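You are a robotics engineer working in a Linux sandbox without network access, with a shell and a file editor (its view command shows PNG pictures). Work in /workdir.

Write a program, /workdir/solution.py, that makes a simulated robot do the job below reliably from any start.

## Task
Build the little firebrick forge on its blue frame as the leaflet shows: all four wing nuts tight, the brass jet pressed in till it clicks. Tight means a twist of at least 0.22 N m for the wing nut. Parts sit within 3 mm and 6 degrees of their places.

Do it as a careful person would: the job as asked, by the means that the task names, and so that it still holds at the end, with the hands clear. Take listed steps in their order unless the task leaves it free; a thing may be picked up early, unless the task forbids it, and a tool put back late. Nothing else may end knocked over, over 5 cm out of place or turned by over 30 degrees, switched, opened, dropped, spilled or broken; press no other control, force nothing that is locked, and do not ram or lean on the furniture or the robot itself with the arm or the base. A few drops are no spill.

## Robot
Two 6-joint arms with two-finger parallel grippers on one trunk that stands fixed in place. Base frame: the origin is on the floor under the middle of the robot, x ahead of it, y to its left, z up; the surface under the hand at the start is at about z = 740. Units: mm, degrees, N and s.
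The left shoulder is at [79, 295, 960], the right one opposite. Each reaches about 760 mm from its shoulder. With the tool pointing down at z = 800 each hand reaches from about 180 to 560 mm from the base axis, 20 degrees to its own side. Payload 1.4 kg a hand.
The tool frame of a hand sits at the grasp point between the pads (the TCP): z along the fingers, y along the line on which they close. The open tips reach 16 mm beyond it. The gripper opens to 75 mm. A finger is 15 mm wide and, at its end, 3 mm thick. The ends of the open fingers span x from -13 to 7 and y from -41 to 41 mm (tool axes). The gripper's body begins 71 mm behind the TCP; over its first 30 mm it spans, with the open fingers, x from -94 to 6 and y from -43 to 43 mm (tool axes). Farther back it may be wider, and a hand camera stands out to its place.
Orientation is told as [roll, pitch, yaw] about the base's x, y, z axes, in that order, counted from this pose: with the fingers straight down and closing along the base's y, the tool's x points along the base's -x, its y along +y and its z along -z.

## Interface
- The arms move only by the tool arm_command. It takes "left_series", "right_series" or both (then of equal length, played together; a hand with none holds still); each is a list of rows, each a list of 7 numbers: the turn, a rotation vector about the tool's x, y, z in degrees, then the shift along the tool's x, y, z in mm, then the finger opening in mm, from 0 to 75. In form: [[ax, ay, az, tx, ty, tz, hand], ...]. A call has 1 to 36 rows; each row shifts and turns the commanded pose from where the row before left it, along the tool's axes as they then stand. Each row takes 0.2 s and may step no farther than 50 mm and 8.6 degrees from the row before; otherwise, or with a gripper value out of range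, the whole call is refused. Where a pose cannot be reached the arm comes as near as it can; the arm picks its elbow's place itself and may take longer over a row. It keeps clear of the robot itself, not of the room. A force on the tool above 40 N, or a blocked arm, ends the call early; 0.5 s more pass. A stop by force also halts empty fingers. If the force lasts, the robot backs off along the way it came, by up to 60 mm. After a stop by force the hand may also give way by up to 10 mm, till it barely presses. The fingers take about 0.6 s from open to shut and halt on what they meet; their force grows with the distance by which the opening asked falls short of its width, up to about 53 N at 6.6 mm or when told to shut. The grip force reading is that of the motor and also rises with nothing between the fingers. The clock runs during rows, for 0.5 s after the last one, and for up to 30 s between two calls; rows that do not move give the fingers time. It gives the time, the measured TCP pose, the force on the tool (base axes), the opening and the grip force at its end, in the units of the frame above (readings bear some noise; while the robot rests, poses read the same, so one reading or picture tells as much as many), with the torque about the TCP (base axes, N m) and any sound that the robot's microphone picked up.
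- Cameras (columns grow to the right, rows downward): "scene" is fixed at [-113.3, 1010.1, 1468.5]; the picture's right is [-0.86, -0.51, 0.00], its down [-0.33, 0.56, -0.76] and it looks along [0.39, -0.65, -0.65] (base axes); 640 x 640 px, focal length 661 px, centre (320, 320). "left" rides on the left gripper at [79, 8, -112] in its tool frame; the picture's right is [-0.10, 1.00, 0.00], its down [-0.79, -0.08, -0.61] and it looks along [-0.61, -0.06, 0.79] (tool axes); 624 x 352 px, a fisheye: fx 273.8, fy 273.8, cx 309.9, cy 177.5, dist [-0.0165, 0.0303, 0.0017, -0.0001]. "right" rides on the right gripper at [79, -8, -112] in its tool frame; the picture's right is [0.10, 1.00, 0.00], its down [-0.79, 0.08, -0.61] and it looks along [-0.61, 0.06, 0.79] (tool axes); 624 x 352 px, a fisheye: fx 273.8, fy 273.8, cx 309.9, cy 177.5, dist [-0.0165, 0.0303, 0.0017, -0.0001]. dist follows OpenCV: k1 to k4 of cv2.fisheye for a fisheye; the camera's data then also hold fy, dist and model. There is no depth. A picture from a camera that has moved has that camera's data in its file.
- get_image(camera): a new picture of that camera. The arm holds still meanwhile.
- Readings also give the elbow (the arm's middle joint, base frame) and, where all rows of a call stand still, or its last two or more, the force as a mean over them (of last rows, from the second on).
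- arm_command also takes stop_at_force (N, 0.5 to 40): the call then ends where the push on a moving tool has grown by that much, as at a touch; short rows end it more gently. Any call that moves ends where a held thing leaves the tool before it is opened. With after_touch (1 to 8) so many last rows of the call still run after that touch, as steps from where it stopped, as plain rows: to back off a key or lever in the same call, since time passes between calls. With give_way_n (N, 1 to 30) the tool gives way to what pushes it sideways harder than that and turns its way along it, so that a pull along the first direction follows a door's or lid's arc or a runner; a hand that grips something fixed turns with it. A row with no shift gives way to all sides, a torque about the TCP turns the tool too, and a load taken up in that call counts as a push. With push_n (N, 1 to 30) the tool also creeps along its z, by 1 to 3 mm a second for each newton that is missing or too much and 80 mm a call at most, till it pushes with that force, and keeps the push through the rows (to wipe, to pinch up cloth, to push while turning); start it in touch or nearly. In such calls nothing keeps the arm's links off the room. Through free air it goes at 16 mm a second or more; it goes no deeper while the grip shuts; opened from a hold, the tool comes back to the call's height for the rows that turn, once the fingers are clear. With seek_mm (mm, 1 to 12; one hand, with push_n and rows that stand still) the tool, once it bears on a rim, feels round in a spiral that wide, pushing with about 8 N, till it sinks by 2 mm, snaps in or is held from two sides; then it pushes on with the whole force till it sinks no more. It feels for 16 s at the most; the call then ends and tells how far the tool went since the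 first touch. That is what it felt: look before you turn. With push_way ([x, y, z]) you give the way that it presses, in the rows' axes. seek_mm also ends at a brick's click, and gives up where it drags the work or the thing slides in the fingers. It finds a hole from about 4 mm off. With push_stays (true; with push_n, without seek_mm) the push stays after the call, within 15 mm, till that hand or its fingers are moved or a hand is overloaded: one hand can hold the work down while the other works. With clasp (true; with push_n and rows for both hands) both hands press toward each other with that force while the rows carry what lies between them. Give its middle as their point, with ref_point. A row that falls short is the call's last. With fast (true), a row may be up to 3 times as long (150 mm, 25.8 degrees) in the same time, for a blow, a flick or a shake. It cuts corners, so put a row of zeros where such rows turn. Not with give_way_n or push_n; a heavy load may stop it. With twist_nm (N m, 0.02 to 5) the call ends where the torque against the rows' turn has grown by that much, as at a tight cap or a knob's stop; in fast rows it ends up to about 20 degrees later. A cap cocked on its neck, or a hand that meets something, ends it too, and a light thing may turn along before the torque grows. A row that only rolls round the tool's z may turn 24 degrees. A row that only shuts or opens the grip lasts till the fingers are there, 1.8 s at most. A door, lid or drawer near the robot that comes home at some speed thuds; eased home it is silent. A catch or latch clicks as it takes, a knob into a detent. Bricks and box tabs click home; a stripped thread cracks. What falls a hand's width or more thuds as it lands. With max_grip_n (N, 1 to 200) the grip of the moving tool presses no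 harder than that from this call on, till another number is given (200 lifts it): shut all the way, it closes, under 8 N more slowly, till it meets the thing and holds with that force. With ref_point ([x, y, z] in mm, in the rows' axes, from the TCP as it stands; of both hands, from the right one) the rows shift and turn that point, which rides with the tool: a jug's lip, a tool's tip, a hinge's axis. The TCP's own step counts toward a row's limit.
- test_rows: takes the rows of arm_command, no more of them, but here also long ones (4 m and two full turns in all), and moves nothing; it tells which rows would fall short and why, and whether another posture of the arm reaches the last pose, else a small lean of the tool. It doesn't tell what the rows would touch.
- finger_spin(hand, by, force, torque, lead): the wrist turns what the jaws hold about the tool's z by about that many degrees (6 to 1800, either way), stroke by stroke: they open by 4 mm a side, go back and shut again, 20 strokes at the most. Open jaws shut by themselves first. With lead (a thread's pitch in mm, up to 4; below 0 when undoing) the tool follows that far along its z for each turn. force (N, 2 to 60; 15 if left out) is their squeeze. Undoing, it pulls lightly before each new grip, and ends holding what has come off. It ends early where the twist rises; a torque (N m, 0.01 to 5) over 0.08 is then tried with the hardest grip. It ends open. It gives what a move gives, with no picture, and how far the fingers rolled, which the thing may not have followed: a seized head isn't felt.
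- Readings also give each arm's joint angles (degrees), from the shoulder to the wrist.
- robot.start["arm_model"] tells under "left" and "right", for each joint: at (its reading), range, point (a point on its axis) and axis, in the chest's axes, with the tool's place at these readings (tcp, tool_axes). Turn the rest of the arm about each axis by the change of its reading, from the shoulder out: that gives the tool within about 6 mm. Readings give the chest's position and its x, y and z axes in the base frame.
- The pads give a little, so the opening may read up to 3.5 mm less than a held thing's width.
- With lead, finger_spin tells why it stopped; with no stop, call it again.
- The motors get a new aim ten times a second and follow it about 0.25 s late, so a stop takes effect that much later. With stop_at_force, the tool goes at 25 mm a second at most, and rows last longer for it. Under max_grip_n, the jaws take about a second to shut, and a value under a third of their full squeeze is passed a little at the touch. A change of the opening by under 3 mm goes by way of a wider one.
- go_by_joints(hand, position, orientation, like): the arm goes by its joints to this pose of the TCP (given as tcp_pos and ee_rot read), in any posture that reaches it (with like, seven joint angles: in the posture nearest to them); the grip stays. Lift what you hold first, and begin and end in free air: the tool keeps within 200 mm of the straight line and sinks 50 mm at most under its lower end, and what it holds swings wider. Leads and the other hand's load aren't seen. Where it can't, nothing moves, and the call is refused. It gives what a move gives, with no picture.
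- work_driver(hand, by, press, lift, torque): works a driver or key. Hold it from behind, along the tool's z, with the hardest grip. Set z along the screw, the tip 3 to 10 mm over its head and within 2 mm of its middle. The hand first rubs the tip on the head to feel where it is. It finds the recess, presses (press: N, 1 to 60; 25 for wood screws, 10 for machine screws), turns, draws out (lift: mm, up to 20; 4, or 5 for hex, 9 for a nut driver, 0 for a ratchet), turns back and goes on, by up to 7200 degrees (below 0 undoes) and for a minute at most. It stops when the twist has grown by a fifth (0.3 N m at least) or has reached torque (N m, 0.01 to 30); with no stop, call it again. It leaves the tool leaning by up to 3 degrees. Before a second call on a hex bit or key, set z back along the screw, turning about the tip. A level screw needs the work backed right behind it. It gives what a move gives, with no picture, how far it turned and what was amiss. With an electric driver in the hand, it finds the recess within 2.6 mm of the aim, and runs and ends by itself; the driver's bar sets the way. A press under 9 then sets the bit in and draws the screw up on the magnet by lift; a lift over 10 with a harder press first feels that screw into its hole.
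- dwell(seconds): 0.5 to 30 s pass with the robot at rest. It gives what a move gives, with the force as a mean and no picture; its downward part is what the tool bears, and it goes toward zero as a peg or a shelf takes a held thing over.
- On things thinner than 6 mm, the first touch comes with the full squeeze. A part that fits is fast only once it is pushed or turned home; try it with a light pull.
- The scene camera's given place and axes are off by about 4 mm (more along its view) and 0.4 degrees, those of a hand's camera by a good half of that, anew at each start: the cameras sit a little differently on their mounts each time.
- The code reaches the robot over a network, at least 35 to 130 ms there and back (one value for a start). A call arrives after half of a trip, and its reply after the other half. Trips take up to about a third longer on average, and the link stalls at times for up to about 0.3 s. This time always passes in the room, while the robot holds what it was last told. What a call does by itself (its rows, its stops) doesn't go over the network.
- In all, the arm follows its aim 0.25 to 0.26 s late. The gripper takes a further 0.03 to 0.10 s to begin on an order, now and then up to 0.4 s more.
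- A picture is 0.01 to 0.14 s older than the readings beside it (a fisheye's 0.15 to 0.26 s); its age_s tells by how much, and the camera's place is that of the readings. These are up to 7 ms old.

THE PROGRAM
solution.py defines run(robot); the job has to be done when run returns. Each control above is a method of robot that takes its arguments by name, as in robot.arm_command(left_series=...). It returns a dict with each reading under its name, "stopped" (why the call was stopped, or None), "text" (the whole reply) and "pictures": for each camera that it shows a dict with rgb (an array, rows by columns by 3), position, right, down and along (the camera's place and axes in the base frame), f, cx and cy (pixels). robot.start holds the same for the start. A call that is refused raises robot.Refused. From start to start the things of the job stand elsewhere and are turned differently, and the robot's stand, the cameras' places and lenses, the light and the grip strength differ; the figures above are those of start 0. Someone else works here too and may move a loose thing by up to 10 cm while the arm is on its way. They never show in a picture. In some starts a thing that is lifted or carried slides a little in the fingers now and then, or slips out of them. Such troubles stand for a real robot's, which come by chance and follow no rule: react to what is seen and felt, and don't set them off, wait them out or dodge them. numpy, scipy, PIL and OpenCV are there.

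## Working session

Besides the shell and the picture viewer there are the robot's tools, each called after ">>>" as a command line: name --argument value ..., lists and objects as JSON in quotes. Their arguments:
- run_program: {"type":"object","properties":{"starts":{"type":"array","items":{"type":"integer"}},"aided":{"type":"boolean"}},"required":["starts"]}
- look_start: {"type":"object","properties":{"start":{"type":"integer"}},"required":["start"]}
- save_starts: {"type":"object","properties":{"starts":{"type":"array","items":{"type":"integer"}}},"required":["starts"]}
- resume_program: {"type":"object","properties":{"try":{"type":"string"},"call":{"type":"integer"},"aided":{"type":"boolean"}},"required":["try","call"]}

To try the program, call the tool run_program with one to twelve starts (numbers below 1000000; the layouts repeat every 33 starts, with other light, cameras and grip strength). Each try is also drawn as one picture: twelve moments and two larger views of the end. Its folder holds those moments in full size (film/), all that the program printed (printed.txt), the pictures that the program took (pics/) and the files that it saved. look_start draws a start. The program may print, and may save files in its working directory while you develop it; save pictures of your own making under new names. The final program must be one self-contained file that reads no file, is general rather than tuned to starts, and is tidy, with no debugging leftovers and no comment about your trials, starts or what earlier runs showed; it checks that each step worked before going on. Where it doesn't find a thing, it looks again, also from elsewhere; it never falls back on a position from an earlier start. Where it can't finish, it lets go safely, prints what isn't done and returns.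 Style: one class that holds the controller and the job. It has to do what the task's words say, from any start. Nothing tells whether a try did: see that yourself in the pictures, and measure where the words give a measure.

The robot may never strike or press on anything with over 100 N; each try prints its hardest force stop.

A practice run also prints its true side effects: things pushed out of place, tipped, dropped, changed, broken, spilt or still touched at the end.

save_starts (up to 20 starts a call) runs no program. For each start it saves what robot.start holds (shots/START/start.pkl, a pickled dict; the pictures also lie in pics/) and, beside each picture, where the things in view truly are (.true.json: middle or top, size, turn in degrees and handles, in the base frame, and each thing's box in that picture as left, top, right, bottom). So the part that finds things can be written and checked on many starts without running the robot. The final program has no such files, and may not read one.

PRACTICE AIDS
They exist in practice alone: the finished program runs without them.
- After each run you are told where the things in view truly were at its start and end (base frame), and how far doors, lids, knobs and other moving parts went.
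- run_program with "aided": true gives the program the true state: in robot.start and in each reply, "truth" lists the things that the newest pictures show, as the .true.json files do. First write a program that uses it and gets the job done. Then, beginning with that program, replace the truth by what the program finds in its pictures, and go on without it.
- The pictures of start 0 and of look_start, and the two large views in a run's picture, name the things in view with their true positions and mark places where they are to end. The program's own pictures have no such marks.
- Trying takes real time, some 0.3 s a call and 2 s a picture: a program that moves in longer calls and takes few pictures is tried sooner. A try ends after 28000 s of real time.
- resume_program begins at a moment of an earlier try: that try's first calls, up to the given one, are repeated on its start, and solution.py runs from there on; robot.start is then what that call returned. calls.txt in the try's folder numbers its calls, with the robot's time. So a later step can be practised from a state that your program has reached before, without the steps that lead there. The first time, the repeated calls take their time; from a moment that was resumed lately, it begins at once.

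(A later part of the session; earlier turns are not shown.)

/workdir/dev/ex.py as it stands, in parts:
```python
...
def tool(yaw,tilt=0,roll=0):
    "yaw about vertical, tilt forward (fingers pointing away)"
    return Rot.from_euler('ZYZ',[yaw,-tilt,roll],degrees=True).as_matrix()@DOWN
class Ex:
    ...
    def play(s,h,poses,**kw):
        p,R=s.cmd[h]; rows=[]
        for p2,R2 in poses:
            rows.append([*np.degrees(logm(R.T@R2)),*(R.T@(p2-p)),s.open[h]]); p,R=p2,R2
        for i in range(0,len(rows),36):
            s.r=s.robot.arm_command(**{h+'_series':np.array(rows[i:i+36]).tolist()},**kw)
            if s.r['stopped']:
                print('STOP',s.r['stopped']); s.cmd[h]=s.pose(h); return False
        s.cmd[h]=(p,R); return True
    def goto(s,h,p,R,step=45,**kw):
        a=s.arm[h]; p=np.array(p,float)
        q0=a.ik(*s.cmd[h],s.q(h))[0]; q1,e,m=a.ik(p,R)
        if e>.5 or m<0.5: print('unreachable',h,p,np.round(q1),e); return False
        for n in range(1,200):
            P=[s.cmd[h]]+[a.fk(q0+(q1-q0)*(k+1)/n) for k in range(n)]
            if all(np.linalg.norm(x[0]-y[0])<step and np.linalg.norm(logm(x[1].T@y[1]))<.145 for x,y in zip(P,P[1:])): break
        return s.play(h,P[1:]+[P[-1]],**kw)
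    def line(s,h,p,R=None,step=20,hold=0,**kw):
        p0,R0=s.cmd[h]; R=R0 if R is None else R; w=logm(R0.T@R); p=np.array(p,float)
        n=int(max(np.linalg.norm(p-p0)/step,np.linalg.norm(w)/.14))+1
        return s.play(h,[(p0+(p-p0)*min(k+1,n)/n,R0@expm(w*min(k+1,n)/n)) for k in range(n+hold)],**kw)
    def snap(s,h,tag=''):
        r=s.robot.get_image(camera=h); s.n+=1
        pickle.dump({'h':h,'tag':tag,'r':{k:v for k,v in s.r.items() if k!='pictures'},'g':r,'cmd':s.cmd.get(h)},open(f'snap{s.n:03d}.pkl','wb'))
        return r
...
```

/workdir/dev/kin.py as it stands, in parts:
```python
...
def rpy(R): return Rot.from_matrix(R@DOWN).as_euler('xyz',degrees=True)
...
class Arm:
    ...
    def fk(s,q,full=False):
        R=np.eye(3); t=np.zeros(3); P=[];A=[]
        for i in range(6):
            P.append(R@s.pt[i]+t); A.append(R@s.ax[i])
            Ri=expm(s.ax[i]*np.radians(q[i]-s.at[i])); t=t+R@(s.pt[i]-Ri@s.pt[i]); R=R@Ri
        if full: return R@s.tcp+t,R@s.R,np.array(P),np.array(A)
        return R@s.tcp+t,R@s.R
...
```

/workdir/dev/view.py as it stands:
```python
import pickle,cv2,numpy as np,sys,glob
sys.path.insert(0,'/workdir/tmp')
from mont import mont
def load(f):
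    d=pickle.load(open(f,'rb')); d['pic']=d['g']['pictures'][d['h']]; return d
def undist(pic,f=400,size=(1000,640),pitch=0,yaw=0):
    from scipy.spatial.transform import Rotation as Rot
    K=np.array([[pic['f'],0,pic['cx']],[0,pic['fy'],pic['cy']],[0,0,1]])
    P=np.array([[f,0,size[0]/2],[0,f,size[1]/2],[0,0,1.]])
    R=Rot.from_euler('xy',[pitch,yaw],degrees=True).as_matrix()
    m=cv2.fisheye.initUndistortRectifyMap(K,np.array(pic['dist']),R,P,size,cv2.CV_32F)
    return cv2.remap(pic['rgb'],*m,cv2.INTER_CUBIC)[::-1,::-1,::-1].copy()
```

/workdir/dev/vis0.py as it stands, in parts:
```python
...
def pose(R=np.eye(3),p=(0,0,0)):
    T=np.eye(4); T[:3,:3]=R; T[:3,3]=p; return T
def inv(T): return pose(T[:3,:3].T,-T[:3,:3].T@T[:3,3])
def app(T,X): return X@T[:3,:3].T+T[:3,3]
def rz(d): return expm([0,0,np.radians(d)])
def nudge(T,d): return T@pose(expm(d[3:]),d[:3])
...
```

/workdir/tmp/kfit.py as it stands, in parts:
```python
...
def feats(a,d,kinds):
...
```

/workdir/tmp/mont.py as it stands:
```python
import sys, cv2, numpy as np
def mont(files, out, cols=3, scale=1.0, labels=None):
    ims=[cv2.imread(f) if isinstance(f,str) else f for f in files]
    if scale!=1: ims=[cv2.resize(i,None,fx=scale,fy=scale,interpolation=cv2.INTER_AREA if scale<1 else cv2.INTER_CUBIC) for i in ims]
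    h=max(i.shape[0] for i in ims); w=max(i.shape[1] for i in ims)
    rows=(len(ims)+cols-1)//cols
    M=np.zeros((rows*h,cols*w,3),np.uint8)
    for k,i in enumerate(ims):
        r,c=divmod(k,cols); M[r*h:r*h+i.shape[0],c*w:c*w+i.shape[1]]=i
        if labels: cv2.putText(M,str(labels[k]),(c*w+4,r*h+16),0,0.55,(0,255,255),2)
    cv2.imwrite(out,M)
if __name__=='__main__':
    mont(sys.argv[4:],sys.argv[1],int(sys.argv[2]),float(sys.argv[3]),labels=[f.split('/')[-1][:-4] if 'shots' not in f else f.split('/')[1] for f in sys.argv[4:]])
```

View /workdir/tmp/m.png

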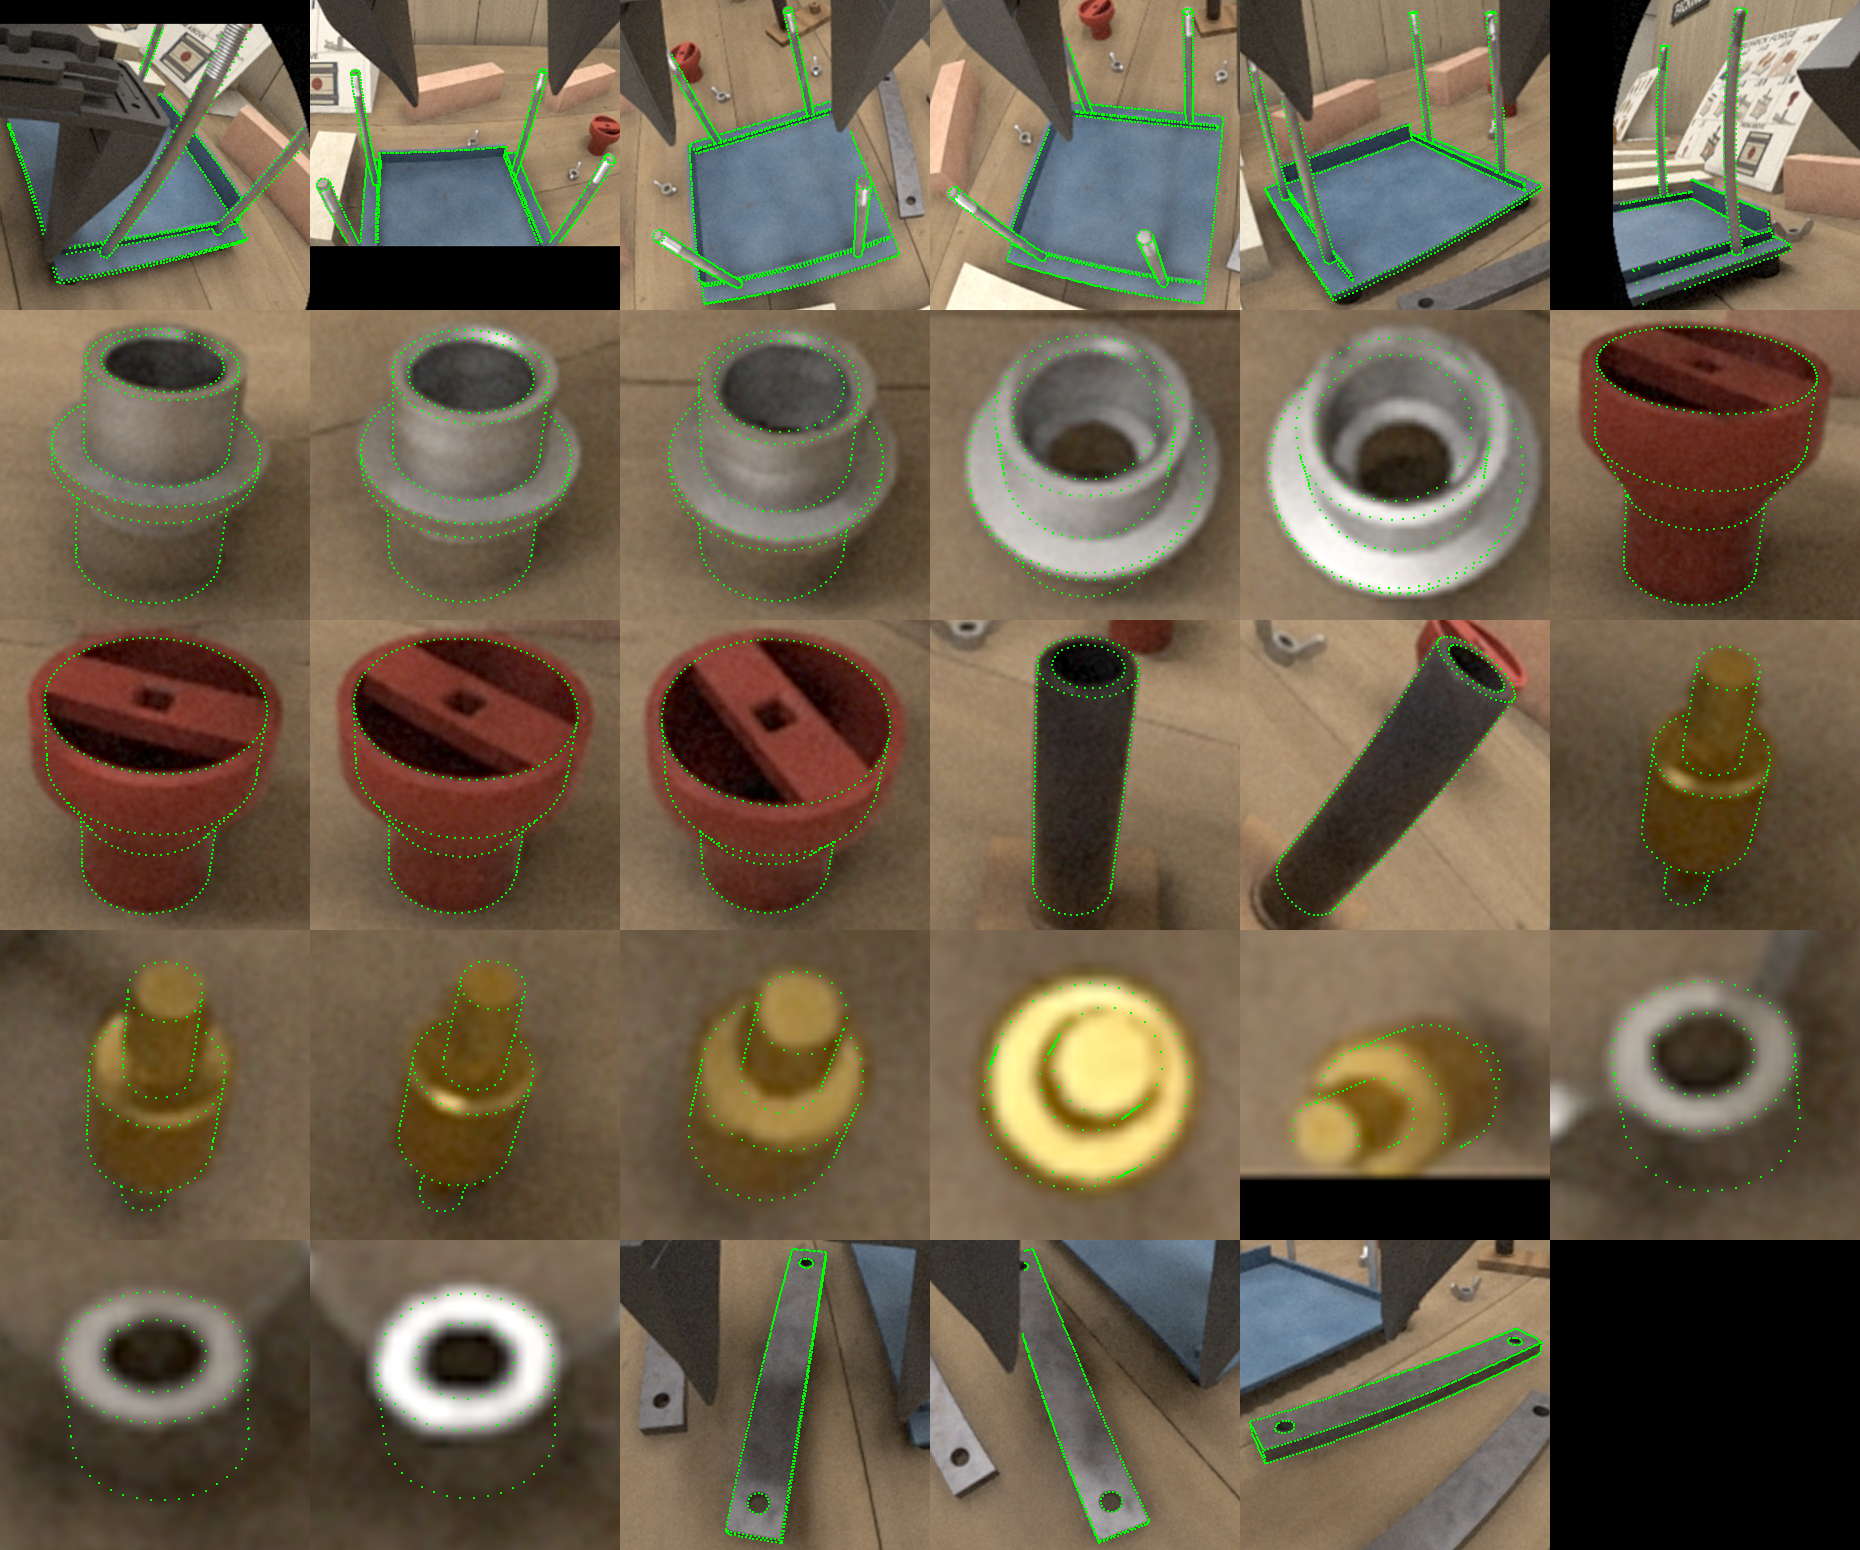

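```bash
cd /workdir
cat > tmp/reach.py <<'E'
import sys; sys.path.insert(0,'/workdir/dev')
from vis0 import *; from ex import tool; import pickle,json
d=pickle.load(open('shots/0/start.pkl','rb'))
for h in ('left','right'):
    a=Arm(d,h); p,R,P,A=a.fk([0,0,90,90,90,0],True); print(np.round(P,1).tolist(),np.round(A,2).tolist(),np.round(p,1),np.round(R,3).tolist())
def ik(h,p,R):
    sg=1 if h=='left' else -1
    w=p+R@np.array([-44.6,0,-166.1])-[60,300*sg,960]   # on J6 axis at J5 height
    b=np.arctan2(w[1],w[0]); M=rz(-np.degrees(b))@R; z=M[:,2]
    side=np.degrees(np.arcsin(z[1])); pit=np.arctan2(z[0],-z[2])
    r=np.hypot(w[0],w[1])-20-74.1*np.sin(pit); hh=w[2]+74.1*np.cos(pit)
    L=np.hypot(r,hh); c=(L*L-264**2-252.2**2)/(2*264*252.2)
    if abs(c)>1: return -1-(L-516)
    e=np.arccos(c); up=np.arctan2(hh,r)+np.arctan2(252.2*np.sin(e),264+252.2*np.cos(e)); fo=up-e
    q2=90-np.degrees(up); q3=np.degrees(e)+13.5; q4=180-q2-q3-np.degrees(pit)
    f=np.array([np.cos(pit),0,np.sin(pit)]); q6=np.degrees(np.arctan2(f@M[:,1],-f@M[:,0]))
    return min(88-abs(q4),118-abs(q6),88-abs(side),175-q3,516-L)
for s in range(33):
    F=[t for t in json.load(open(f'shots/{s}/pics/000_scene.true.json'))['things'] if t['name']=='forge frame'][0]
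    T=pose(rz(F['yaw']),[*F['centre'][:2],740]); o=f"{s:2d} {F['centre'][:2]} {F['yaw']:5.0f} "
    def best(h,p,yaws,tl=range(0,85,5)):
        for t in tl:
            if any(ik(h,app(T,np.array(p,float)),tool(y,t))>3 for y in yaws): return '%2d'%t
        return '--'
    X=[F['yaw'],F['yaw']+180]; Y=[F['yaw']+90,F['yaw']-90]; AL=range(0,360,10)
    for n,p,y in [('flB',(0,55,55),X),('rfB',(0,55,200),X),('rfF',(0,-55,200),X),('wl',(-56,0,115),Y),('wr',(56,0,115),Y),('sh',(0,63,170),X),('n',(82,55,180),AL),('',(-82,55,180),AL),('',(82,-55,180),AL),('',(-82,-55,180),AL),('jet',(0,0,310),AL)]:
        o+=f" {n} {best('left',p,y)}/{best('right',p,y)}"
    print(o)
E
python3 tmp/reach.py
```

```text
[[60.0, 299.9, 919.0], [80.0, 299.9, 959.9], [80.0, 299.9, 1223.9], [325.0, 299.9, 1283.9], [364.5, 299.9, 1209.9], [324.9, 299.9, 1174.6]] [[0.0, 0.0, -1.0], [0.0, 1.0, 0.0], [0.0, 1.0, -0.0], [0.0, 1.0, -0.0], [1.0, -0.0, -0.0], [-0.0, -0.0, 1.0]] [ 281.   299.9 1043.6] [[-1.0, 0.0, 0.0], [0.0, 1.0, 0.0], [-0.0, 0.0, -1.0]]
[[60.0, -300.1, 919.0], [80.0, -300.1, 959.9], [80.0, -300.1, 1223.9], [325.0, -300.0, 1283.9], [364.5, -300.1, 1209.9], [325.0, -300.1, 1174.6]] [[0.0, 0.0, 1.0], [-0.0, 1.0, 0.0], [-0.0, 1.0, 0.0], [-0.0, 1.0, -0.0], [-1.0, 0.0, 0.0], [0.0, 0.0, -1.0]] [ 280.9 -300.  1043.6] [[-1.0, 0.0, 0.0], [0.0, 1.0, 0.0], [-0.0, 0.0, -1.0]]
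 0 [450.0, 185.0]   -97  flB  0/50 rfB  0/60 rfF  0/40 wl  0/-- wr  0/40 sh  0/60 n  0/35   0/65   0/20   0/55 jet 20/55
 1 [479.0, -22.0]   -94  flB 35/20 rfB 55/40 rfF 15/10 wl 10/20 wr 25/ 0 sh 55/40 n 40/15  25/35  25/ 0   0/20 jet 40/35
 2 [476.0, 150.0]   -94  flB  0/55 rfB 35/65 rfF  0/40 wl  0/70 wr  0/35 sh 25/60 n 20/35   0/65   0/20   0/50 jet 25/55
 3 [494.0, 139.0]   -95  flB  0/55 rfB --/65 rfF  0/40 wl  0/75 wr  5/35 sh 55/65 n 25/35  15/65   0/20   0/50 jet 25/55
 4 [494.0, -2.0]    -1  flB  5/25 rfB 20/35 rfF 35/15 wl  0/ 0 wr 45/40 sh 15/35 n 30/45   0/15  45/30  15/ 0 jet 40/35
 5 [480.0, 174.0]    91  flB  0/35 rfB  0/45 rfF 30/75 wl  0/40 wr  0/75 sh  0/40 n  0/50   0/25   0/70  20/40 jet 20/60
 6 [485.0, -1.0]   -87  flB 30/35 rfB 45/55 rfF 15/15 wl  5/25 wr 25/ 5 sh 45/50 n 40/20  20/40  25/ 0   0/20 jet 35/35
 7 [450.0, 94.0]   -97  flB  0/35 rfB 25/45 rfF  0/25 wl  0/50 wr  0/10 sh 20/45 n 20/20   0/50   0/ 0   0/35 jet 25/45
 8 [488.0, 68.0]   -91  flB  0/45 rfB 45/55 rfF  5/25 wl  0/45 wr 15/15 sh 40/55 n 30/30  15/50   0/ 0   0/35 jet 30/45
 9 [451.0, 1.0]   -79  flB 15/ 0 rfB 30/50 rfF 10/ 0 wl  0/15 wr 20/ 0 sh 25/45 n 35/20   0/35  20/ 0   0/ 0 jet 30/30
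10 [524.0, 179.0]   -92  flB  0/-- rfB --/-- rfF  0/55 wl  5/-- wr 10/50 sh --/-- n 30/50  20/--   0/30   0/60 jet 30/65
11 [607.0, 24.0]  -170  flB 50/35 rfB 60/45 rfF 40/55 wl 75/-- wr 35/65 sh 60/40 n 35/25  65/60  20/35  50/70 jet 55/60
12 [447.0, 22.0]   -98  flB  0/20 rfB 40/35 rfF  0/10 wl  0/25 wr 10/ 0 sh 35/30 n 30/ 0  15/40   0/ 0   0/25 jet 25/35
13 [526.0, 31.0]   -78  flB 35/-- rfB 50/-- rfF 20/35 wl 10/35 wr 35/20 sh 45/-- n 45/35  25/50  30/ 0   0/30 jet 40/45
14 [433.0, 135.0]   -89  flB  0/40 rfB  0/55 rfF  0/30 wl  0/50 wr  0/20 sh  0/50 n 15/30   0/55   0/ 0   0/40 jet 20/45
15 [500.0, 62.0]   -80  flB 20/70 rfB 40/75 rfF 10/30 wl  0/35 wr 20/20 sh 35/80 n 35/35  15/50  20/ 0   0/30 jet 30/45
16 [478.0, 192.0]  -172  flB  0/40 rfB 10/50 rfF  0/75 wl  0/-- wr  0/45 sh  5/45 n  0/25  20/55   0/45   0/75 jet 20/60
17 [477.0, 104.0]   169  flB  0/15 rfB 10/35 rfF 10/70 wl  0/45 wr  0/25 sh 10/25 n  0/ 0  25/35   0/35  20/55 jet 25/50
18 [434.0, -9.0]   -93  flB 15/10 rfB 35/25 rfF  5/ 5 wl  0/15 wr 15/ 0 sh 30/25 n 35/ 0   0/30  15/ 0   0/ 0 jet 30/25
19 [446.0, 73.0]   104  flB  0/ 0 rfB  0/20 rfF 15/65 wl  5/10 wr  0/30 sh  0/10 n  0/25   0/ 0   0/45  25/25 jet 25/40
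20 [529.0, -31.0]   146  flB 25/ 0 rfB 35/20 rfF 35/75 wl --/25 wr --/15 sh 30/ 0 n  0/ 0  50/25   0/30  50/45 jet 45/40
21 [532.0, 56.0]   -89  flB 45/65 rfB 65/75 rfF 15/35 wl 10/45 wr 25/25 sh 65/75 n 40/35  25/55  20/15   0/40 jet 40/50
22 [501.0, 41.0]    -4  flB  5/35 rfB 15/50 rfF 30/25 wl  0/15 wr 45/45 sh 10/50 n 30/50   0/25  40/35   0/ 0 jet 35/45
23 [507.0, -14.0]    80  flB  0/ 0 rfB 20/15 rfF 80/45 wl 30/ 5 wr 15/30 sh  0/10 n  0/25  25/ 0  30/45  45/20 jet 40/40
24 [582.0, 36.0]  -106  flB --/60 rfB --/70 rfF --/40 wl 30/70 wr 35/35 sh --/65 n 50/40  45/65  25/20  20/50 jet 50/55
25 [485.0, 70.0]   -90  flB  0/45 rfB 40/60 rfF  5/25 wl  0/40 wr 15/15 sh 40/55 n 30/30  15/50   0/ 0   0/35 jet 30/45
26 [425.0, 144.0]   -89  flB  0/40 rfB  0/55 rfF  0/30 wl  0/55 wr  0/20 sh  0/50 n  0/30   0/55   0/ 0   0/40 jet 20/45
27 [476.0, 149.0]   -91  flB  0/55 rfB 30/65 rfF  0/40 wl  0/65 wr  0/30 sh 20/65 n 20/35   0/65   0/20   0/45 jet 25/55
28 [374.0, -13.0]   -91  flB  0/ 0 rfB 15/10 rfF  0/ 0 wl  0/ 0 wr  0/ 0 sh 10/ 5 n 25/ 0   0/20   0/ 0   0/ 0 jet 25/20
29 [494.0, -15.0]   -84  flB 35/40 rfB 50/60 rfF 20/15 wl 10/20 wr 35/10 sh 45/60 n 45/25  20/40  30/ 0   0/20 jet 40/35
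30 [469.0, 147.0]   -84  flB  0/65 rfB 20/70 rfF  0/40 wl  0/55 wr  0/30 sh  0/70 n 20/40   0/60   0/20   0/45 jet 20/50
31 [440.0, 180.0]  -102  flB  0/45 rfB  0/55 rfF  0/40 wl  0/-- wr  0/40 sh  0/50 n  0/30   0/65   0/20   0/55 jet 20/55
32 [479.0, 63.0]   -92  flB  0/40 rfB 40/55 rfF  0/25 wl  0/40 wr 10/15 sh 40/50 n 30/25  15/50   0/ 0   0/35 jet 30/40
```

```bash
cd /workdir; cat > dev/ex2.py <<'E'
from ex import *
from vis0 import *
exec(open('/workdir/tmp/kfit.py').read().split('for s in sys.argv')[0])
X25={'left':np.r_[0.44,-0.05,-0.22,-0.43,1.16,-5.18,-1.81,-2.87,-1.62,-0.03,-0.57,0.04,0.04,0.25,1.05],'right':np.r_[0.06,0.38,0.47,0.64,0.59,-0.81,4.1,1.17,0.08,0.06,-1.17,0.05,-0.04,0.54,0.81]}
class Ex2(Ex):
    def true(s,h,T):
        d={'h':h,'r':{h+'_tcp_pos':T[:3,3],h+'_ee_rot':rpy(T[:3,:3]),h+'_joint angles':s.r[h+'_joint angles']},'C0':T,'cmd':(T[:3,3],T[:3,:3])}
        return nudge(T,feats(s.arm[h],d,['off','base','grav'])[0]@X25[h])
    def aim(s,h,p,R):
        G=pose(R,p); T=G
        for i in range(3): T=T@inv(s.true(h,T))@G
        return T[:3,3],T[:3,:3]
    def go(s,h,p,R,tag=None,**kw):
        ok=s.line(h,*s.aim(h,p,R),**kw)
        if tag: s.say(h,tag)
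        return ok
    def say(s,h,tag):
        p,R=s.pose(h); T=s.true(h,pose(R,p)); r=s.r
        print(tag,r['time'],T[:3,3].round(1),'lag',(s.cmd[h][0]-p).round(1),'F',r.get(h+'_mean force',r[h+'_ft_force']),r[h+'_torque'],r[h+'_opening'],r[h+'_gripper_force'],{k:v for k,v in r.items() if not k.startswith(('left','right','chest','time','text','truth','pictures')) and v})
    def grip(s,h,o,n=5,**kw):
        s.open[h]=o; s.play(h,[s.cmd[h]]*n,**kw); s.say(h,'grip')
E
cat > solution.py <<'E'
import sys; sys.path.insert(0,'/workdir/dev')
from ex2 import *
def run(robot):
    e=Ex2(robot); h='left'
    e.goto('left',[300,400,980],tool(10,0))
    # weigh brick
    R=tool(11,25); e.go(h,[360,395,850],R,step=45); e.go(h,[360,395,764],R,'at',hold=2); e.grip(h,0)
    e.go(h,[360,395,820],R,'up',hold=4); e.snap(h,'brick'); e.go(h,[360,395,840],R); e.go(h,[360,395,820],R,'dn',hold=4)
    e.go(h,[360,395,750],R,'touch',step=3,stop_at_force=4); e.grip(h,75); e.go(h,[360,395,820],R,'up0',hold=4); e.go(h,[360,395,840],R); e.go(h,[360,395,820],R,'dn0',hold=4)
    e.go(h,[330,300,900],R,step=45)
    R=tool(-88,15); e.go(h,[271,100,850],R,step=45); e.open[h]=45; e.go(h,[271,100,760],R,'at',hold=2);  e.go(h,[271,100,745],R,'touch',step=2,stop_at_force=4); e.go(h,[271,100,758],R,'at',hold=2); e.grip(h,0)
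    e.go(h,[271,100,820],R,'up',hold=4); e.snap(h,'bar'); e.go(h,[271,100,840],R); e.go(h,[271,100,820],R,'dn',hold=4)
    e.go(h,[271,100,745],R,'touch',step=3,stop_at_force=4); e.grip(h,45); e.go(h,[271,100,820],R,'up0',hold=4); e.go(h,[271,100,840],R); e.go(h,[271,100,820],R,'dn0',hold=4)
    e.go(h,[330,200,950],tool(-22,25),step=45)
    R=tool(-22,50); e.go(h,[430,152,950],R,step=45); e.go(h,[430,152,815],R,'at',hold=2); e.snap(h,'stud'); e.grip(h,0)
    for z in (820,825,830,825,820,815): e.go(h,[430,152,z],R,'lift',hold=3)
    for k in range(1,9): e.go(h,[430+12*k,152-3*k,815],R,'push',step=4,hold=3)
    e.snap('scene'); e.grip(h,45); e.go(h,[526,128,960],R)
E
```

```text
(no output)
```

>>> run_program --starts '[25]' --aided true

```text
start 25: the program ran to its end; ended at 88 s after 50 calls; force stops 7, the hardest at 40 N; side effects: none; picture: runs/006_start25/film.png
truly, at the start (base frame, mm): forge frame middle [485.0, 70.0, 822.0], turned -90.0 degrees; flat firebrick middle [350.0, 245.0, 756.0], turned 1.0 degrees; flat firebrick middle [537.0, 213.0, 756.0], turned -4.0 degrees; flat firebrick middle [360.0, 395.0, 756.0], turned 11.0 degrees; flat firebrick middle [579.0, 342.0, 756.0], turned -15.0 degrees; flat firebrick middle [572.0, 529.0, 756.0], turned -33.0 degrees; bored firebrick middle [386.0, 549.0, 756.0], turned -18.0 degrees; long firebrick middle [708.0, 36.0, 768.0], turned 21.0 degrees; clamp bar middle [271.0, 100.0, 745.0], turned 92.0 degrees; long firebrick middle [711.0, -210.0, 768.0], turned 18.0 degrees; clamp bar middle [342.0, 39.0, 745.0], turned -105.0 degrees; short firebrick middle [361.0, -391.0, 768.0], turned -98.0 degrees; burner nozzle middle [472.0, -351.0, 763.0], turned 147.0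 degrees; burner pipe middle [416.0, -198.0, 796.0], turned -69.0 degrees; air bell middle [573.0, -165.0, 765.0], turned 74.0 degrees; wing nut middle [273.0, -106.0, 749.0], turned -23.0 degrees
truly, at the end (base frame, mm): forge frame middle [513.0, 77.0, 822.0], turned -103.0 degrees; flat firebrick middle [350.0, 245.0, 756.0], turned 1.0 degrees; flat firebrick middle [537.0, 213.0, 756.0], turned -4.0 degrees; flat firebrick middle [359.0, 395.0, 756.0], turned 11.0 degrees; flat firebrick middle [579.0, 342.0, 756.0], turned -15.0 degrees; flat firebrick middle [572.0, 529.0, 756.0], turned -33.0 degrees; bored firebrick middle [386.0, 549.0, 756.0], turned -18.0 degrees; long firebrick middle [708.0, 36.0, 768.0], turned 21.0 degrees; clamp bar middle [268.0, 102.0, 745.0], turned 92.0 degrees; long firebrick middle [711.0, -210.0, 768.0], turned 18.0 degrees; clamp bar middle [342.0, 39.0, 745.0], turned -105.0 degrees; short firebrick middle [361.0, -391.0, 768.0], turned -98.0 degrees; burner nozzle middle [472.0, -351.0, 763.0], turned 147.0 degrees; burner pipe middle [416.0, -198.0, 796.0], turned -69.0 degrees; air bell middle [573.0, -165.0, 765.0], turned 74.0 degrees; wing nut middle [273.0, -106.0, 749.0], turned -23.0 degrees
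 0.2, -1.5] [-0.26, -0.79, 0.03] 7.2 50.2 {'stopped': 'stopped in row 8 (left hand): the force on the tool passed its limit at 40 N (the readings are from after the stop); the commanded pose is now the measured one', 'stops so far': '4, the hardest at 40 N', 'stopped in row 8 (left hand)': 'the force on the tool passed its limit at 40 N (the readings are from after the stop); the commanded pose is now the measured one'}
STOP stopped in row 6 (left hand): the force on the tool passed its limit at 40 N (the readings are from after the stop); the commanded pose is now the measured one
push 78.7 [444.9 158.1 818.8] lag [0. 0. 0.] F [-1.2, 0.2, -0.2] [-0.44, -0.87, -0.08] 7.2 50.3 {'stopped': 'stopped in row 6 (left hand): the force on the tool passed its limit at 40 N (the readings are from after the stop); the commanded pose is now the measured one', 'stops so far': '5, the hardest at 40 N', 'stopped in row 6 (left hand)': 'the force on the tool passed its limit at 40 N (the readings are from after the stop); the commanded pose is now the measured one'}
STOP stopped in row 10 (left hand): the force on the tool passed its limit at 40 N (the readings are from after the stop); the commanded pose is now the measured one
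push 81.3 [462.9 163.1 818.9] lag [0. 0. 0.] F [-1.9, 0.5, -0.6] [-0.21, -0.83, 0.09] 7.2 49.6 {'stopped': 'stopped in row 10 (left hand): the force on the tool passed its limit at 40 N (the readings are from after the stop); the commanded pose is now the measured one', 'stops so far': '6, the hardest at 40 N', 'stopped in row 10 (left hand)': 'the force on the tool passed its limit at 40 N (the readings are from after the stop); the commanded pose is now the measured one'}
STOP stopped in row 10 (left hand): the force on the tool passed its limit at 40 N (the readings are from after the stop); the commanded pose is now the measured one
push 83.8 [479.2 168.3 818.7] lag [0. 0. 0.] F [-1.6, -0.3, -0.2] [-0.12, -0.87, 0.09] 7.2 50.1 {'stopped': 'stopped in row 10 (left hand): the force on the tool passed its limit at 40 N (the readings are from after the stop); the commanded pose is now the measured one', 'stops so far': '7, the hardest at 40 N', 'stopped in row 10 (left hand)': 'the force on the tool passed its limit at 40 N (the readings are from after the stop); the commanded pose is now the measured one'}
grip 85.7 [479.6 168.8 818.7] lag [-0.4 -0.5  0.1] F [-0.16, 0.5, 0.6] [0.02, 0.01, 0.09] 45.2 0.1 {'stops so far': '7, the hardest at 40 N'}
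```

```bash
cd /workdir; cut -c1-190 runs/006_start25/printed.txt | head -42; python3 - <<'E'
import sys; sys.path.insert(0,'/workdir/dev')
from view import *
fs=sorted(glob.glob('/workdir/runs/006_start25/snap*.pkl'))
mont([load(f)['pic']['rgb'][::-1,::-1,::-1].copy() for f in fs[:3]],'/workdir/tmp/m.png',3)
E
```

```text
at 4.6 [361.6 396.9 767.4] lag [-1.7 -1.9 -3.3] F [-0.24, 0.68, 1.73] [0.01, 0.03, -0.03] 75.1 0.1 {}
grip 6.4 [361.6 396.8 767.2] lag [-1.7 -1.8 -3.1] F [0.09, 0.25, 1.8] [0.01, 0.18, -0.05] 54.5 49.8 {}
up 8.3 [352.1 393.4 812.3] lag [8.  1.7 7.6] F [0.21, -0.1, -3.47] [0.02, 0.0, 0.01] 54.5 49.9 {}
dn 11.2 [356.1 394.3 819.7] lag [3.9 0.8 0.3] F [0.01, 0.49, -0.17] [0.0, 0.03, -0.04] 54.5 49.3 {}
STOP stopped in row 21 (left hand): the force on the tool changed by as much as was asked; the commanded pose now lies on the row's line, as far along as the tool got
touch 16.0 [361.3 397.4 767.6] lag [0. 0. 0.] F [-0.1, 0.1, -0.2] [0.06, -0.09, -0.01] 54.5 50.2 {'stopped': "stopped in row 21 (left hand): the force on the tool changed by as much as was a
grip 17.8 [361.4 396.9 767.7] lag [-0.1  0.5 -0.1] F [0.65, 0.12, -0.57] [0.06, 0.0, 0.0] 74.5 0.1 {}
up0 19.8 [355.8 393.4 816. ] lag [4.2 1.7 3.9] F [0.3, 0.25, -1.61] [0.01, -0.06, -0.02] 74.5 0.0 {}
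dn0 22.5 [359.8 394.7 822.6] lag [ 0.2  0.4 -2.7] F [-0.93, -0.11, 0.88] [0.04, -0.03, 0.0] 74.5 0.1 {}
at 28.9 [270.8  97.4 765.2] lag [ 0.1  2.6 -5.1] F [-0.11, 0.18, 1.54] [0.06, 0.04, 0.03] 44.7 0.0 {}
STOP stopped in row 7 (left hand): the force on the tool changed by as much as was asked; the commanded pose now lies on the row's line, as far along as the tool got
touch 31.0 [271.3  97.5 756.8] lag [0. 0. 0.] F [0.1, -0.3, 0.9] [0.05, 0.05, 0.0] 44.7 0.1 {'stopped': "stopped in row 7 (left hand): the force on the tool changed by as much as was asked; 
at 32.2 [269.4 100.  756.9] lag [1.6 0.  1.1] F [-1.39, 0.63, -0.31] [0.0, 0.0, 0.02] 44.7 0.0 {}
grip 34.0 [270.7 100.1 756.9] lag [ 0.3 -0.1  1.2] F [-0.54, -0.09, -0.05] [-0.02, -0.07, -0.02] 24.6 50.2 {}
up 36.1 [264.5 105.6 810.7] lag [ 6.7 -5.6  9.1] F [0.37, -0.45, -5.55] [-0.02, 0.01, -0.02] 24.6 49.7 {}
dn 39.0 [268.  102.3 818. ] lag [ 3.  -2.3  1.9] F [-0.04, -0.09, -1.94] [0.0, 0.04, 0.05] 24.6 50.3 {}
STOP stopped in row 22 (left hand): the force on the tool changed by as much as was asked; the commanded pose now lies on the row's line, as far along as the tool got
touch 44.1 [268.2 101.5 757.2] lag [0. 0. 0.] F [-0.2, 0.2, -1.3] [-0.03, -0.08, 0.04] 24.6 49.9 {'stopped': "stopped in row 22 (left hand): the force on the tool changed by as much as was a
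grip 45.9 [268.3 101.8 757.2] lag [-0.1 -0.3  0. ] F [1.27, -1.02, -1.08] [-0.03, -0.01, -0.02] 44.7 0.1 {}
up0 48.0 [268.3 102.5 817.1] lag [ 2.7 -2.5  2.8] F [0.36, -0.91, -1.57] [0.04, -0.01, -0.02] 44.7 0.0 {}
dn0 50.8 [271.7  99.1 823.5] lag [-0.8  0.9 -3.5] F [-0.13, 0.01, 1.5] [0.04, 0.01, -0.01] 44.7 0.0 {}
at 57.0 [431.3 152.4 819.7] lag [-1.4 -0.4 -4.7] F [0.1, 0.05, 1.62] [0.01, 0.03, 0.01] 44.7 0.0 {}
grip 59.0 [431.2 151.7 819.5] lag [-1.3  0.3 -4.5] F [-0.02, 0.84, 1.8] [-0.02, 0.12, -0.12] 7.2 50.0 {}
lift 60.4 [431.2 151.5 819.7] lag [-1.2  0.5  0.3] F [0.92, 0.89, -1.77] [-0.1, -0.07, -0.1] 7.2 49.7 {}
lift 61.8 [431.1 151.5 820.2] lag [-1.   0.5  4.8] F [4.76, -0.69, -7.24] [-0.17, -0.13, -0.1] 7.2 50.0 {}
lift 63.2 [428.1 152.2 820.7] lag [ 2.  -0.2  9.3] F [5.32, -1.77, -9.51] [-0.08, -0.14, -0.06] 7.2 50.4 {}
lift 64.6 [428.  152.  820.4] lag [2.1 0.  4.6] F [3.61, -0.95, -4.43] [-0.08, 0.05, -0.12] 7.2 49.6 {}
lift 66.0 [428.1 151.9 819.9] lag [1.9 0.1 0.1] F [0.35, 0.12, 1.82] [0.0, 0.14, -0.09] 7.2 49.9 {}
lift 67.3 [428.1 151.9 819.6] lag [ 1.8  0.1 -4.6] F [-2.37, 1.75, 5.44] [0.02, 0.14, -0.07] 7.2 50.9 {}
push 69.3 [429.1 152.6 818.9] lag [12.9 -3.5 -3.9] F [-16.36, 6.25, 15.46] [0.01, -0.13, 0.0] 7.2 49.7 {}
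STOP stopped in row 5 (left hand): the force on the tool passed its limit at 40 N (the readings are from after the stop); the commanded pose is now the measured one
push 70.8 [429.  152.6 819.1] lag [0. 0. 0.] F [1.3, -1.9, -1.0] [0.11, 0.08, -0.02] 7.2 50.1 {'stopped': 'stopped in row 5 (left hand): the force on the tool passed its limit at 40 N (the r
STOP stopped in row 9 (left hand): the force on the tool passed its limit at 40 N (the readings are from after the stop); the commanded pose is now the measured one
push 73.1 [430.4 152.5 818.9] lag [0. 0. 0.] F [-1.6, -1.1, -0.4] [-0.01, -0.71, 0.1] 7.2 50.2 {'stopped': 'stopped in row 9 (left hand): the force on the tool passed its limit at 40 N (the 
STOP stopped in row 7 (left hand): the force on the tool passed its limit at 40 N (the readings are from after the stop); the commanded pose is now the measured one
push 74.9 [432.1 152.7 818.9] lag [0. 0. 0.] F [-1.5, 0.0, -0.2] [-0.25, -0.8, -0.01] 7.2 50.1 {'stopped': 'stopped in row 7 (left hand): the force on the tool passed its limit at 40 N (the 
STOP stopped in row 8 (left hand): the force on the tool passed its limit at 40 N (the readings are from after the stop); the commanded pose is now the measured one
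push 77.1 [441.4 155.6 818.9] lag [0. 0. 0.] F [-1.3, 0.2, -1.5] [-0.26, -0.79, 0.03] 7.2 50.2 {'stopped': 'stopped in row 8 (left hand): the force on the tool passed its limit at 40 N (the 
STOP stopped in row 6 (left hand): the force on the tool passed its limit at 40 N (the readings are from after the stop); the commanded pose is now the measured one
push 78.7 [444.9 158.1 818.8] lag [0. 0. 0.] F [-1.2, 0.2, -0.2] [-0.44, -0.87, -0.08] 7.2 50.3 {'stopped': 'stopped in row 6 (left hand): the force on the tool passed its limit at 40 N (the
STOP stopped in row 10 (left hand): the force on the tool passed its limit at 40 N (the readings are from after the stop); the commanded pose is now the measured one
push 81.3 [462.9 163.1 818.9] lag [0. 0. 0.] F [-1.9, 0.5, -0.6] [-0.21, -0.83, 0.09] 7.2 49.6 {'stopped': 'stopped in row 10 (left hand): the force on the tool passed its limit at 40 N (the
```

View /workdir/tmp/m.png

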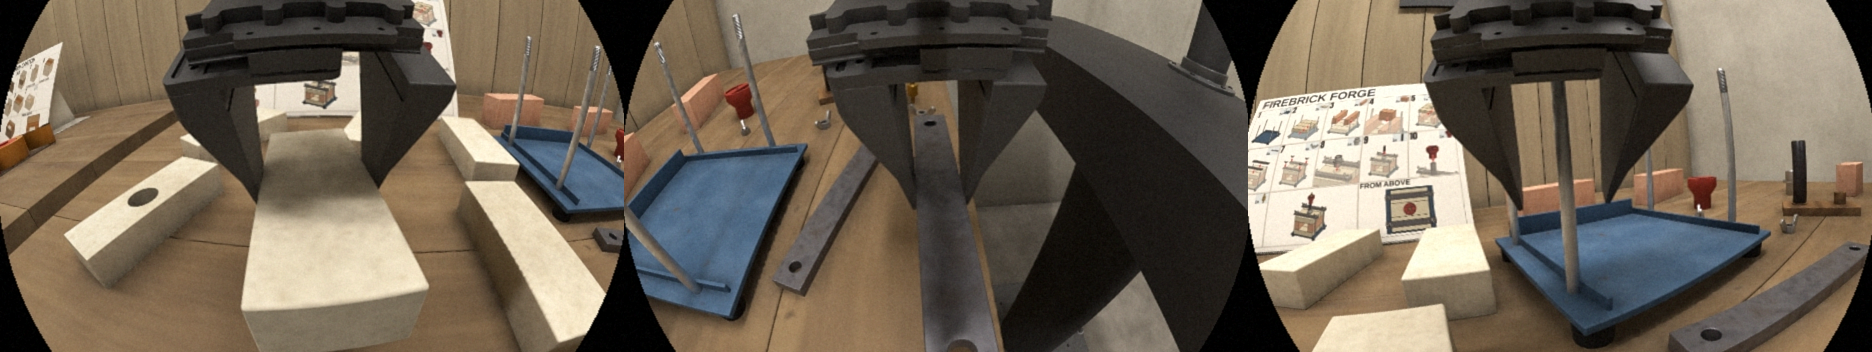

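```bash
cd /workdir; sed -i "s/,{k:v for k,v in r.items() if not k.startswith(('left','right','chest','time','text','truth','pictures')) and v})/,{k:v for k,v in r.items() if not k.startswith(('left','right','chest','time','text','truth','pictures','stop')) and v})/" dev/ex2.py; sed -i "s/print('STOP',s.r\['stopped'\])/print('STOP',s.r['stopped'][:90])/" dev/ex.py; cat > solution.py <<'E'
import sys; sys.path.insert(0,'/workdir/dev')
from ex2 import *
def run(robot):
    e=Ex2(robot)
    e.open={'left':0,'right':0}
    e.goto('left',[300,300,980],tool(-10,20)); e.goto('right',[300,-200,980],tool(20,20))
    # fine positioning with a dying shake
    h='left'; R=tool(-25,30); a=e.arm[h]; rng=np.random.default_rng(0)
    for mode in ([],[1,-.7,.45,-.25,.1],[1,1,-.7,-.7,.45,.45,-.25,-.25,.1,.1],[2,-1.6,1.2,-.8,.4,-.2],[1.5,1.5,-1.2,-1.2,.9,.9,-.7,-.7,.5,.5,-.35,-.35,.2,.2]):
        L=[];Q=[]
        for k in range(5):
            p=np.array([400,250,950.])+rng.uniform(-20,20,3); e.line(h,p,R); q=a.ik(p,R)[0]
            e.play(h,[a.fk(q+m*np.array([.4,.7,.9,.7,.7,.7])) for m in mode]+[(p,R)]*2)
            L.append(e.cmd[h][0]-e.pose(h)[0]); Q.append(q-a.ik(*e.pose(h),q)[0])
        print(len(mode),np.mean(L,0).round(1),np.std(L,0).round(2),np.mean(Q,0).round(2),np.std(Q,0).round(2))
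    P={'left':[375,150,775],'right':[375,-10,775]}; Rr={'left':tool(-15,45),'right':tool(25,45)}
    for h in P: e.go(h,[P[h][0]-30,P[h][1],950],Rr[h],step=45); e.go(h,P[h],Rr[h]); e.go(h,np.array(P[h])-[0,0,10],Rr[h],'at',hold=2)
    for k in range(7):
        rows={h+'_series':[[0,0,0,*(e.cmd[h][1].T@[4,0,0]),0]]*4+[[0]*7]*2 for h in P}
        e.r=robot.arm_command(**rows)
        for h in P: e.cmd[h]=(e.cmd[h][0]+[16,0,0],e.cmd[h][1]) if not e.r['stopped'] else e.pose(h); e.say(h,'push')
        if e.r['stopped']: print(e.r['stopped'])
    for h in P: e.line(h,e.pose(h)[0]+[-30,0,10])
E
```

```text
(no output)
```

>>> run_program --starts '[25]' --aided true

```text
start 25: the program crashed; ended at 50 s after 34 calls; force stops 0; side effects: none; picture: runs/007_start25/film.png
truly, at the start (base frame, mm): forge frame middle [485.0, 70.0, 822.0], turned -90.0 degrees; flat firebrick middle [350.0, 245.0, 756.0], turned 1.0 degrees; flat firebrick middle [537.0, 213.0, 756.0], turned -4.0 degrees; flat firebrick middle [360.0, 395.0, 756.0], turned 11.0 degrees; flat firebrick middle [579.0, 342.0, 756.0], turned -15.0 degrees; flat firebrick middle [572.0, 529.0, 756.0], turned -33.0 degrees; bored firebrick middle [386.0, 549.0, 756.0], turned -18.0 degrees; long firebrick middle [708.0, 36.0, 768.0], turned 21.0 degrees; clamp bar middle [271.0, 100.0, 745.0], turned 92.0 degrees; long firebrick middle [711.0, -210.0, 768.0], turned 18.0 degrees; clamp bar middle [342.0, 39.0, 745.0], turned -105.0 degrees; short firebrick middle [361.0, -391.0, 768.0], turned -98.0 degrees; burner nozzle middle [472.0, -351.0, 763.0], turned 147.0 degrees; burner pipe middle [416.0, -198.0, 796.0], turned -69.0 degrees; air bell middle [573.0, -165.0,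 765.0], turned 74.0 degrees; wing nut middle [273.0, -106.0, 749.0], turned -23.0 degrees
truly, at the end (base frame, mm): forge frame middle [485.0, 70.0, 822.0], turned -90.0 degrees; flat firebrick middle [350.0, 245.0, 756.0], turned 1.0 degrees; flat firebrick middle [537.0, 213.0, 756.0], turned -4.0 degrees; flat firebrick middle [360.0, 395.0, 756.0], turned 11.0 degrees; flat firebrick middle [579.0, 342.0, 756.0], turned -15.0 degrees; flat firebrick middle [572.0, 529.0, 756.0], turned -33.0 degrees; bored firebrick middle [386.0, 549.0, 756.0], turned -18.0 degrees; long firebrick middle [708.0, 36.0, 768.0], turned 21.0 degrees; clamp bar middle [271.0, 100.0, 745.0], turned 92.0 degrees; long firebrick middle [711.0, -210.0, 768.0], turned 18.0 degrees; clamp bar middle [342.0, 39.0, 745.0], turned -105.0 degrees; short firebrick middle [361.0, -391.0, 768.0], turned -98.0 degrees; burner nozzle middle [472.0, -351.0, 763.0], turned 147.0 degrees; burner pipe middle [416.0, -198.0, 796.0], turned -69.0 degrees; air bell middle [573.0, -165.0, 765.0], turned 74.0 degrees; wing nut middle [273.0, -106.0, 749.0], turned -23.0 degrees
0 [ 1.6 -0.5  1.7] [1.65 1.34 3.62] [-0.09  0.02 -0.29 -0.1  -0.38 -0.33] [0.26 0.48 0.31 0.38 0.23 0.28]
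5 [0.4 0.2 1.6] [0.69 0.22 0.58] [ 0.02 -0.28 -0.01 -0.07  0.11  0.01] [0.04 0.13 0.09 0.1  0.05 0.06]
10 [ 0.1 -0.4  1.2] [0.57 0.29 0.53] [ 0.08 -0.26  0.07 -0.13  0.05  0.09] [0.04 0.03 0.1  0.16 0.1  0.09]
Traceback (most recent call last):
  File "solution.py", line 13, in run
    e.play(h,[a.fk(q+m*np.array([.4,.7,.9,.7,.7,.7])) for m in mode]+[(p,R)]*2)
    ~~~~~~^^^^^^^^^^^^^^^^^^^^^^^^^^^^^^^^^^^^^^^^^^^^^^^^^^^^^^^^^^^^^^^^^^^^^
  File "/workdir/dev/ex.py", line 18, in play
    s.r=s.robot.arm_command(**{h+'_series':np.array(rows[i:i+36]).tolist()},**kw)
        ~~~~~~~~~~~~~~~~~~~^^^^^^^^^^^^^^^^^^^^^^^^^^^^^^^^^^^^^^^^^^^^^^^^^^^^^^
Refused: row 2 steps farther than a row can; nothing moved
```

```bash
cd /workdir; python3 - <<'E'
s=open('solution.py').read()
a=s.index("    for mode in"); b=s.index("    P={'left'")
s=s[:a]+'''    for mode in ([1,-.8,.6,-.4,.2],[1.5,-1.3,1.1,-.95,.8,-.65,.5,-.35,.2],[1,-1,.9,-.9,.8,-.8,.7,-.6,.5,-.4,.3,-.2]):
        L=[];Q=[];L2=[]
        for k in range(5):
            p=np.array([400,250,950.])+rng.uniform(-20,20,3); e.line(h,p,R); q=a.ik(p,R)[0]
            e.play(h,[a.fk(q+m*np.array([.4,.7,.6,.6,.5,.5])) for m in mode]+[(p,R)])
            L.append(e.cmd[h][0]-e.pose(h)[0]); Q.append(q-a.ik(*e.pose(h),q)[0])
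            q=q+Q[-1]; e.play(h,[a.fk(q+m*np.array([.4,.7,.6,.6,.5,.5])) for m in mode+[0]]); L2.append(p-e.pose(h)[0])
        print(len(mode),np.mean(L,0).round(1),np.std(L,0).round(2),np.mean(Q,0).round(2),np.std(Q,0).round(2),np.mean(L2,0).round(1),np.std(L2,0).round(2))
'''+s[b:]
open('solution.py','w').write(s)
E
```

```text
(no output)
```

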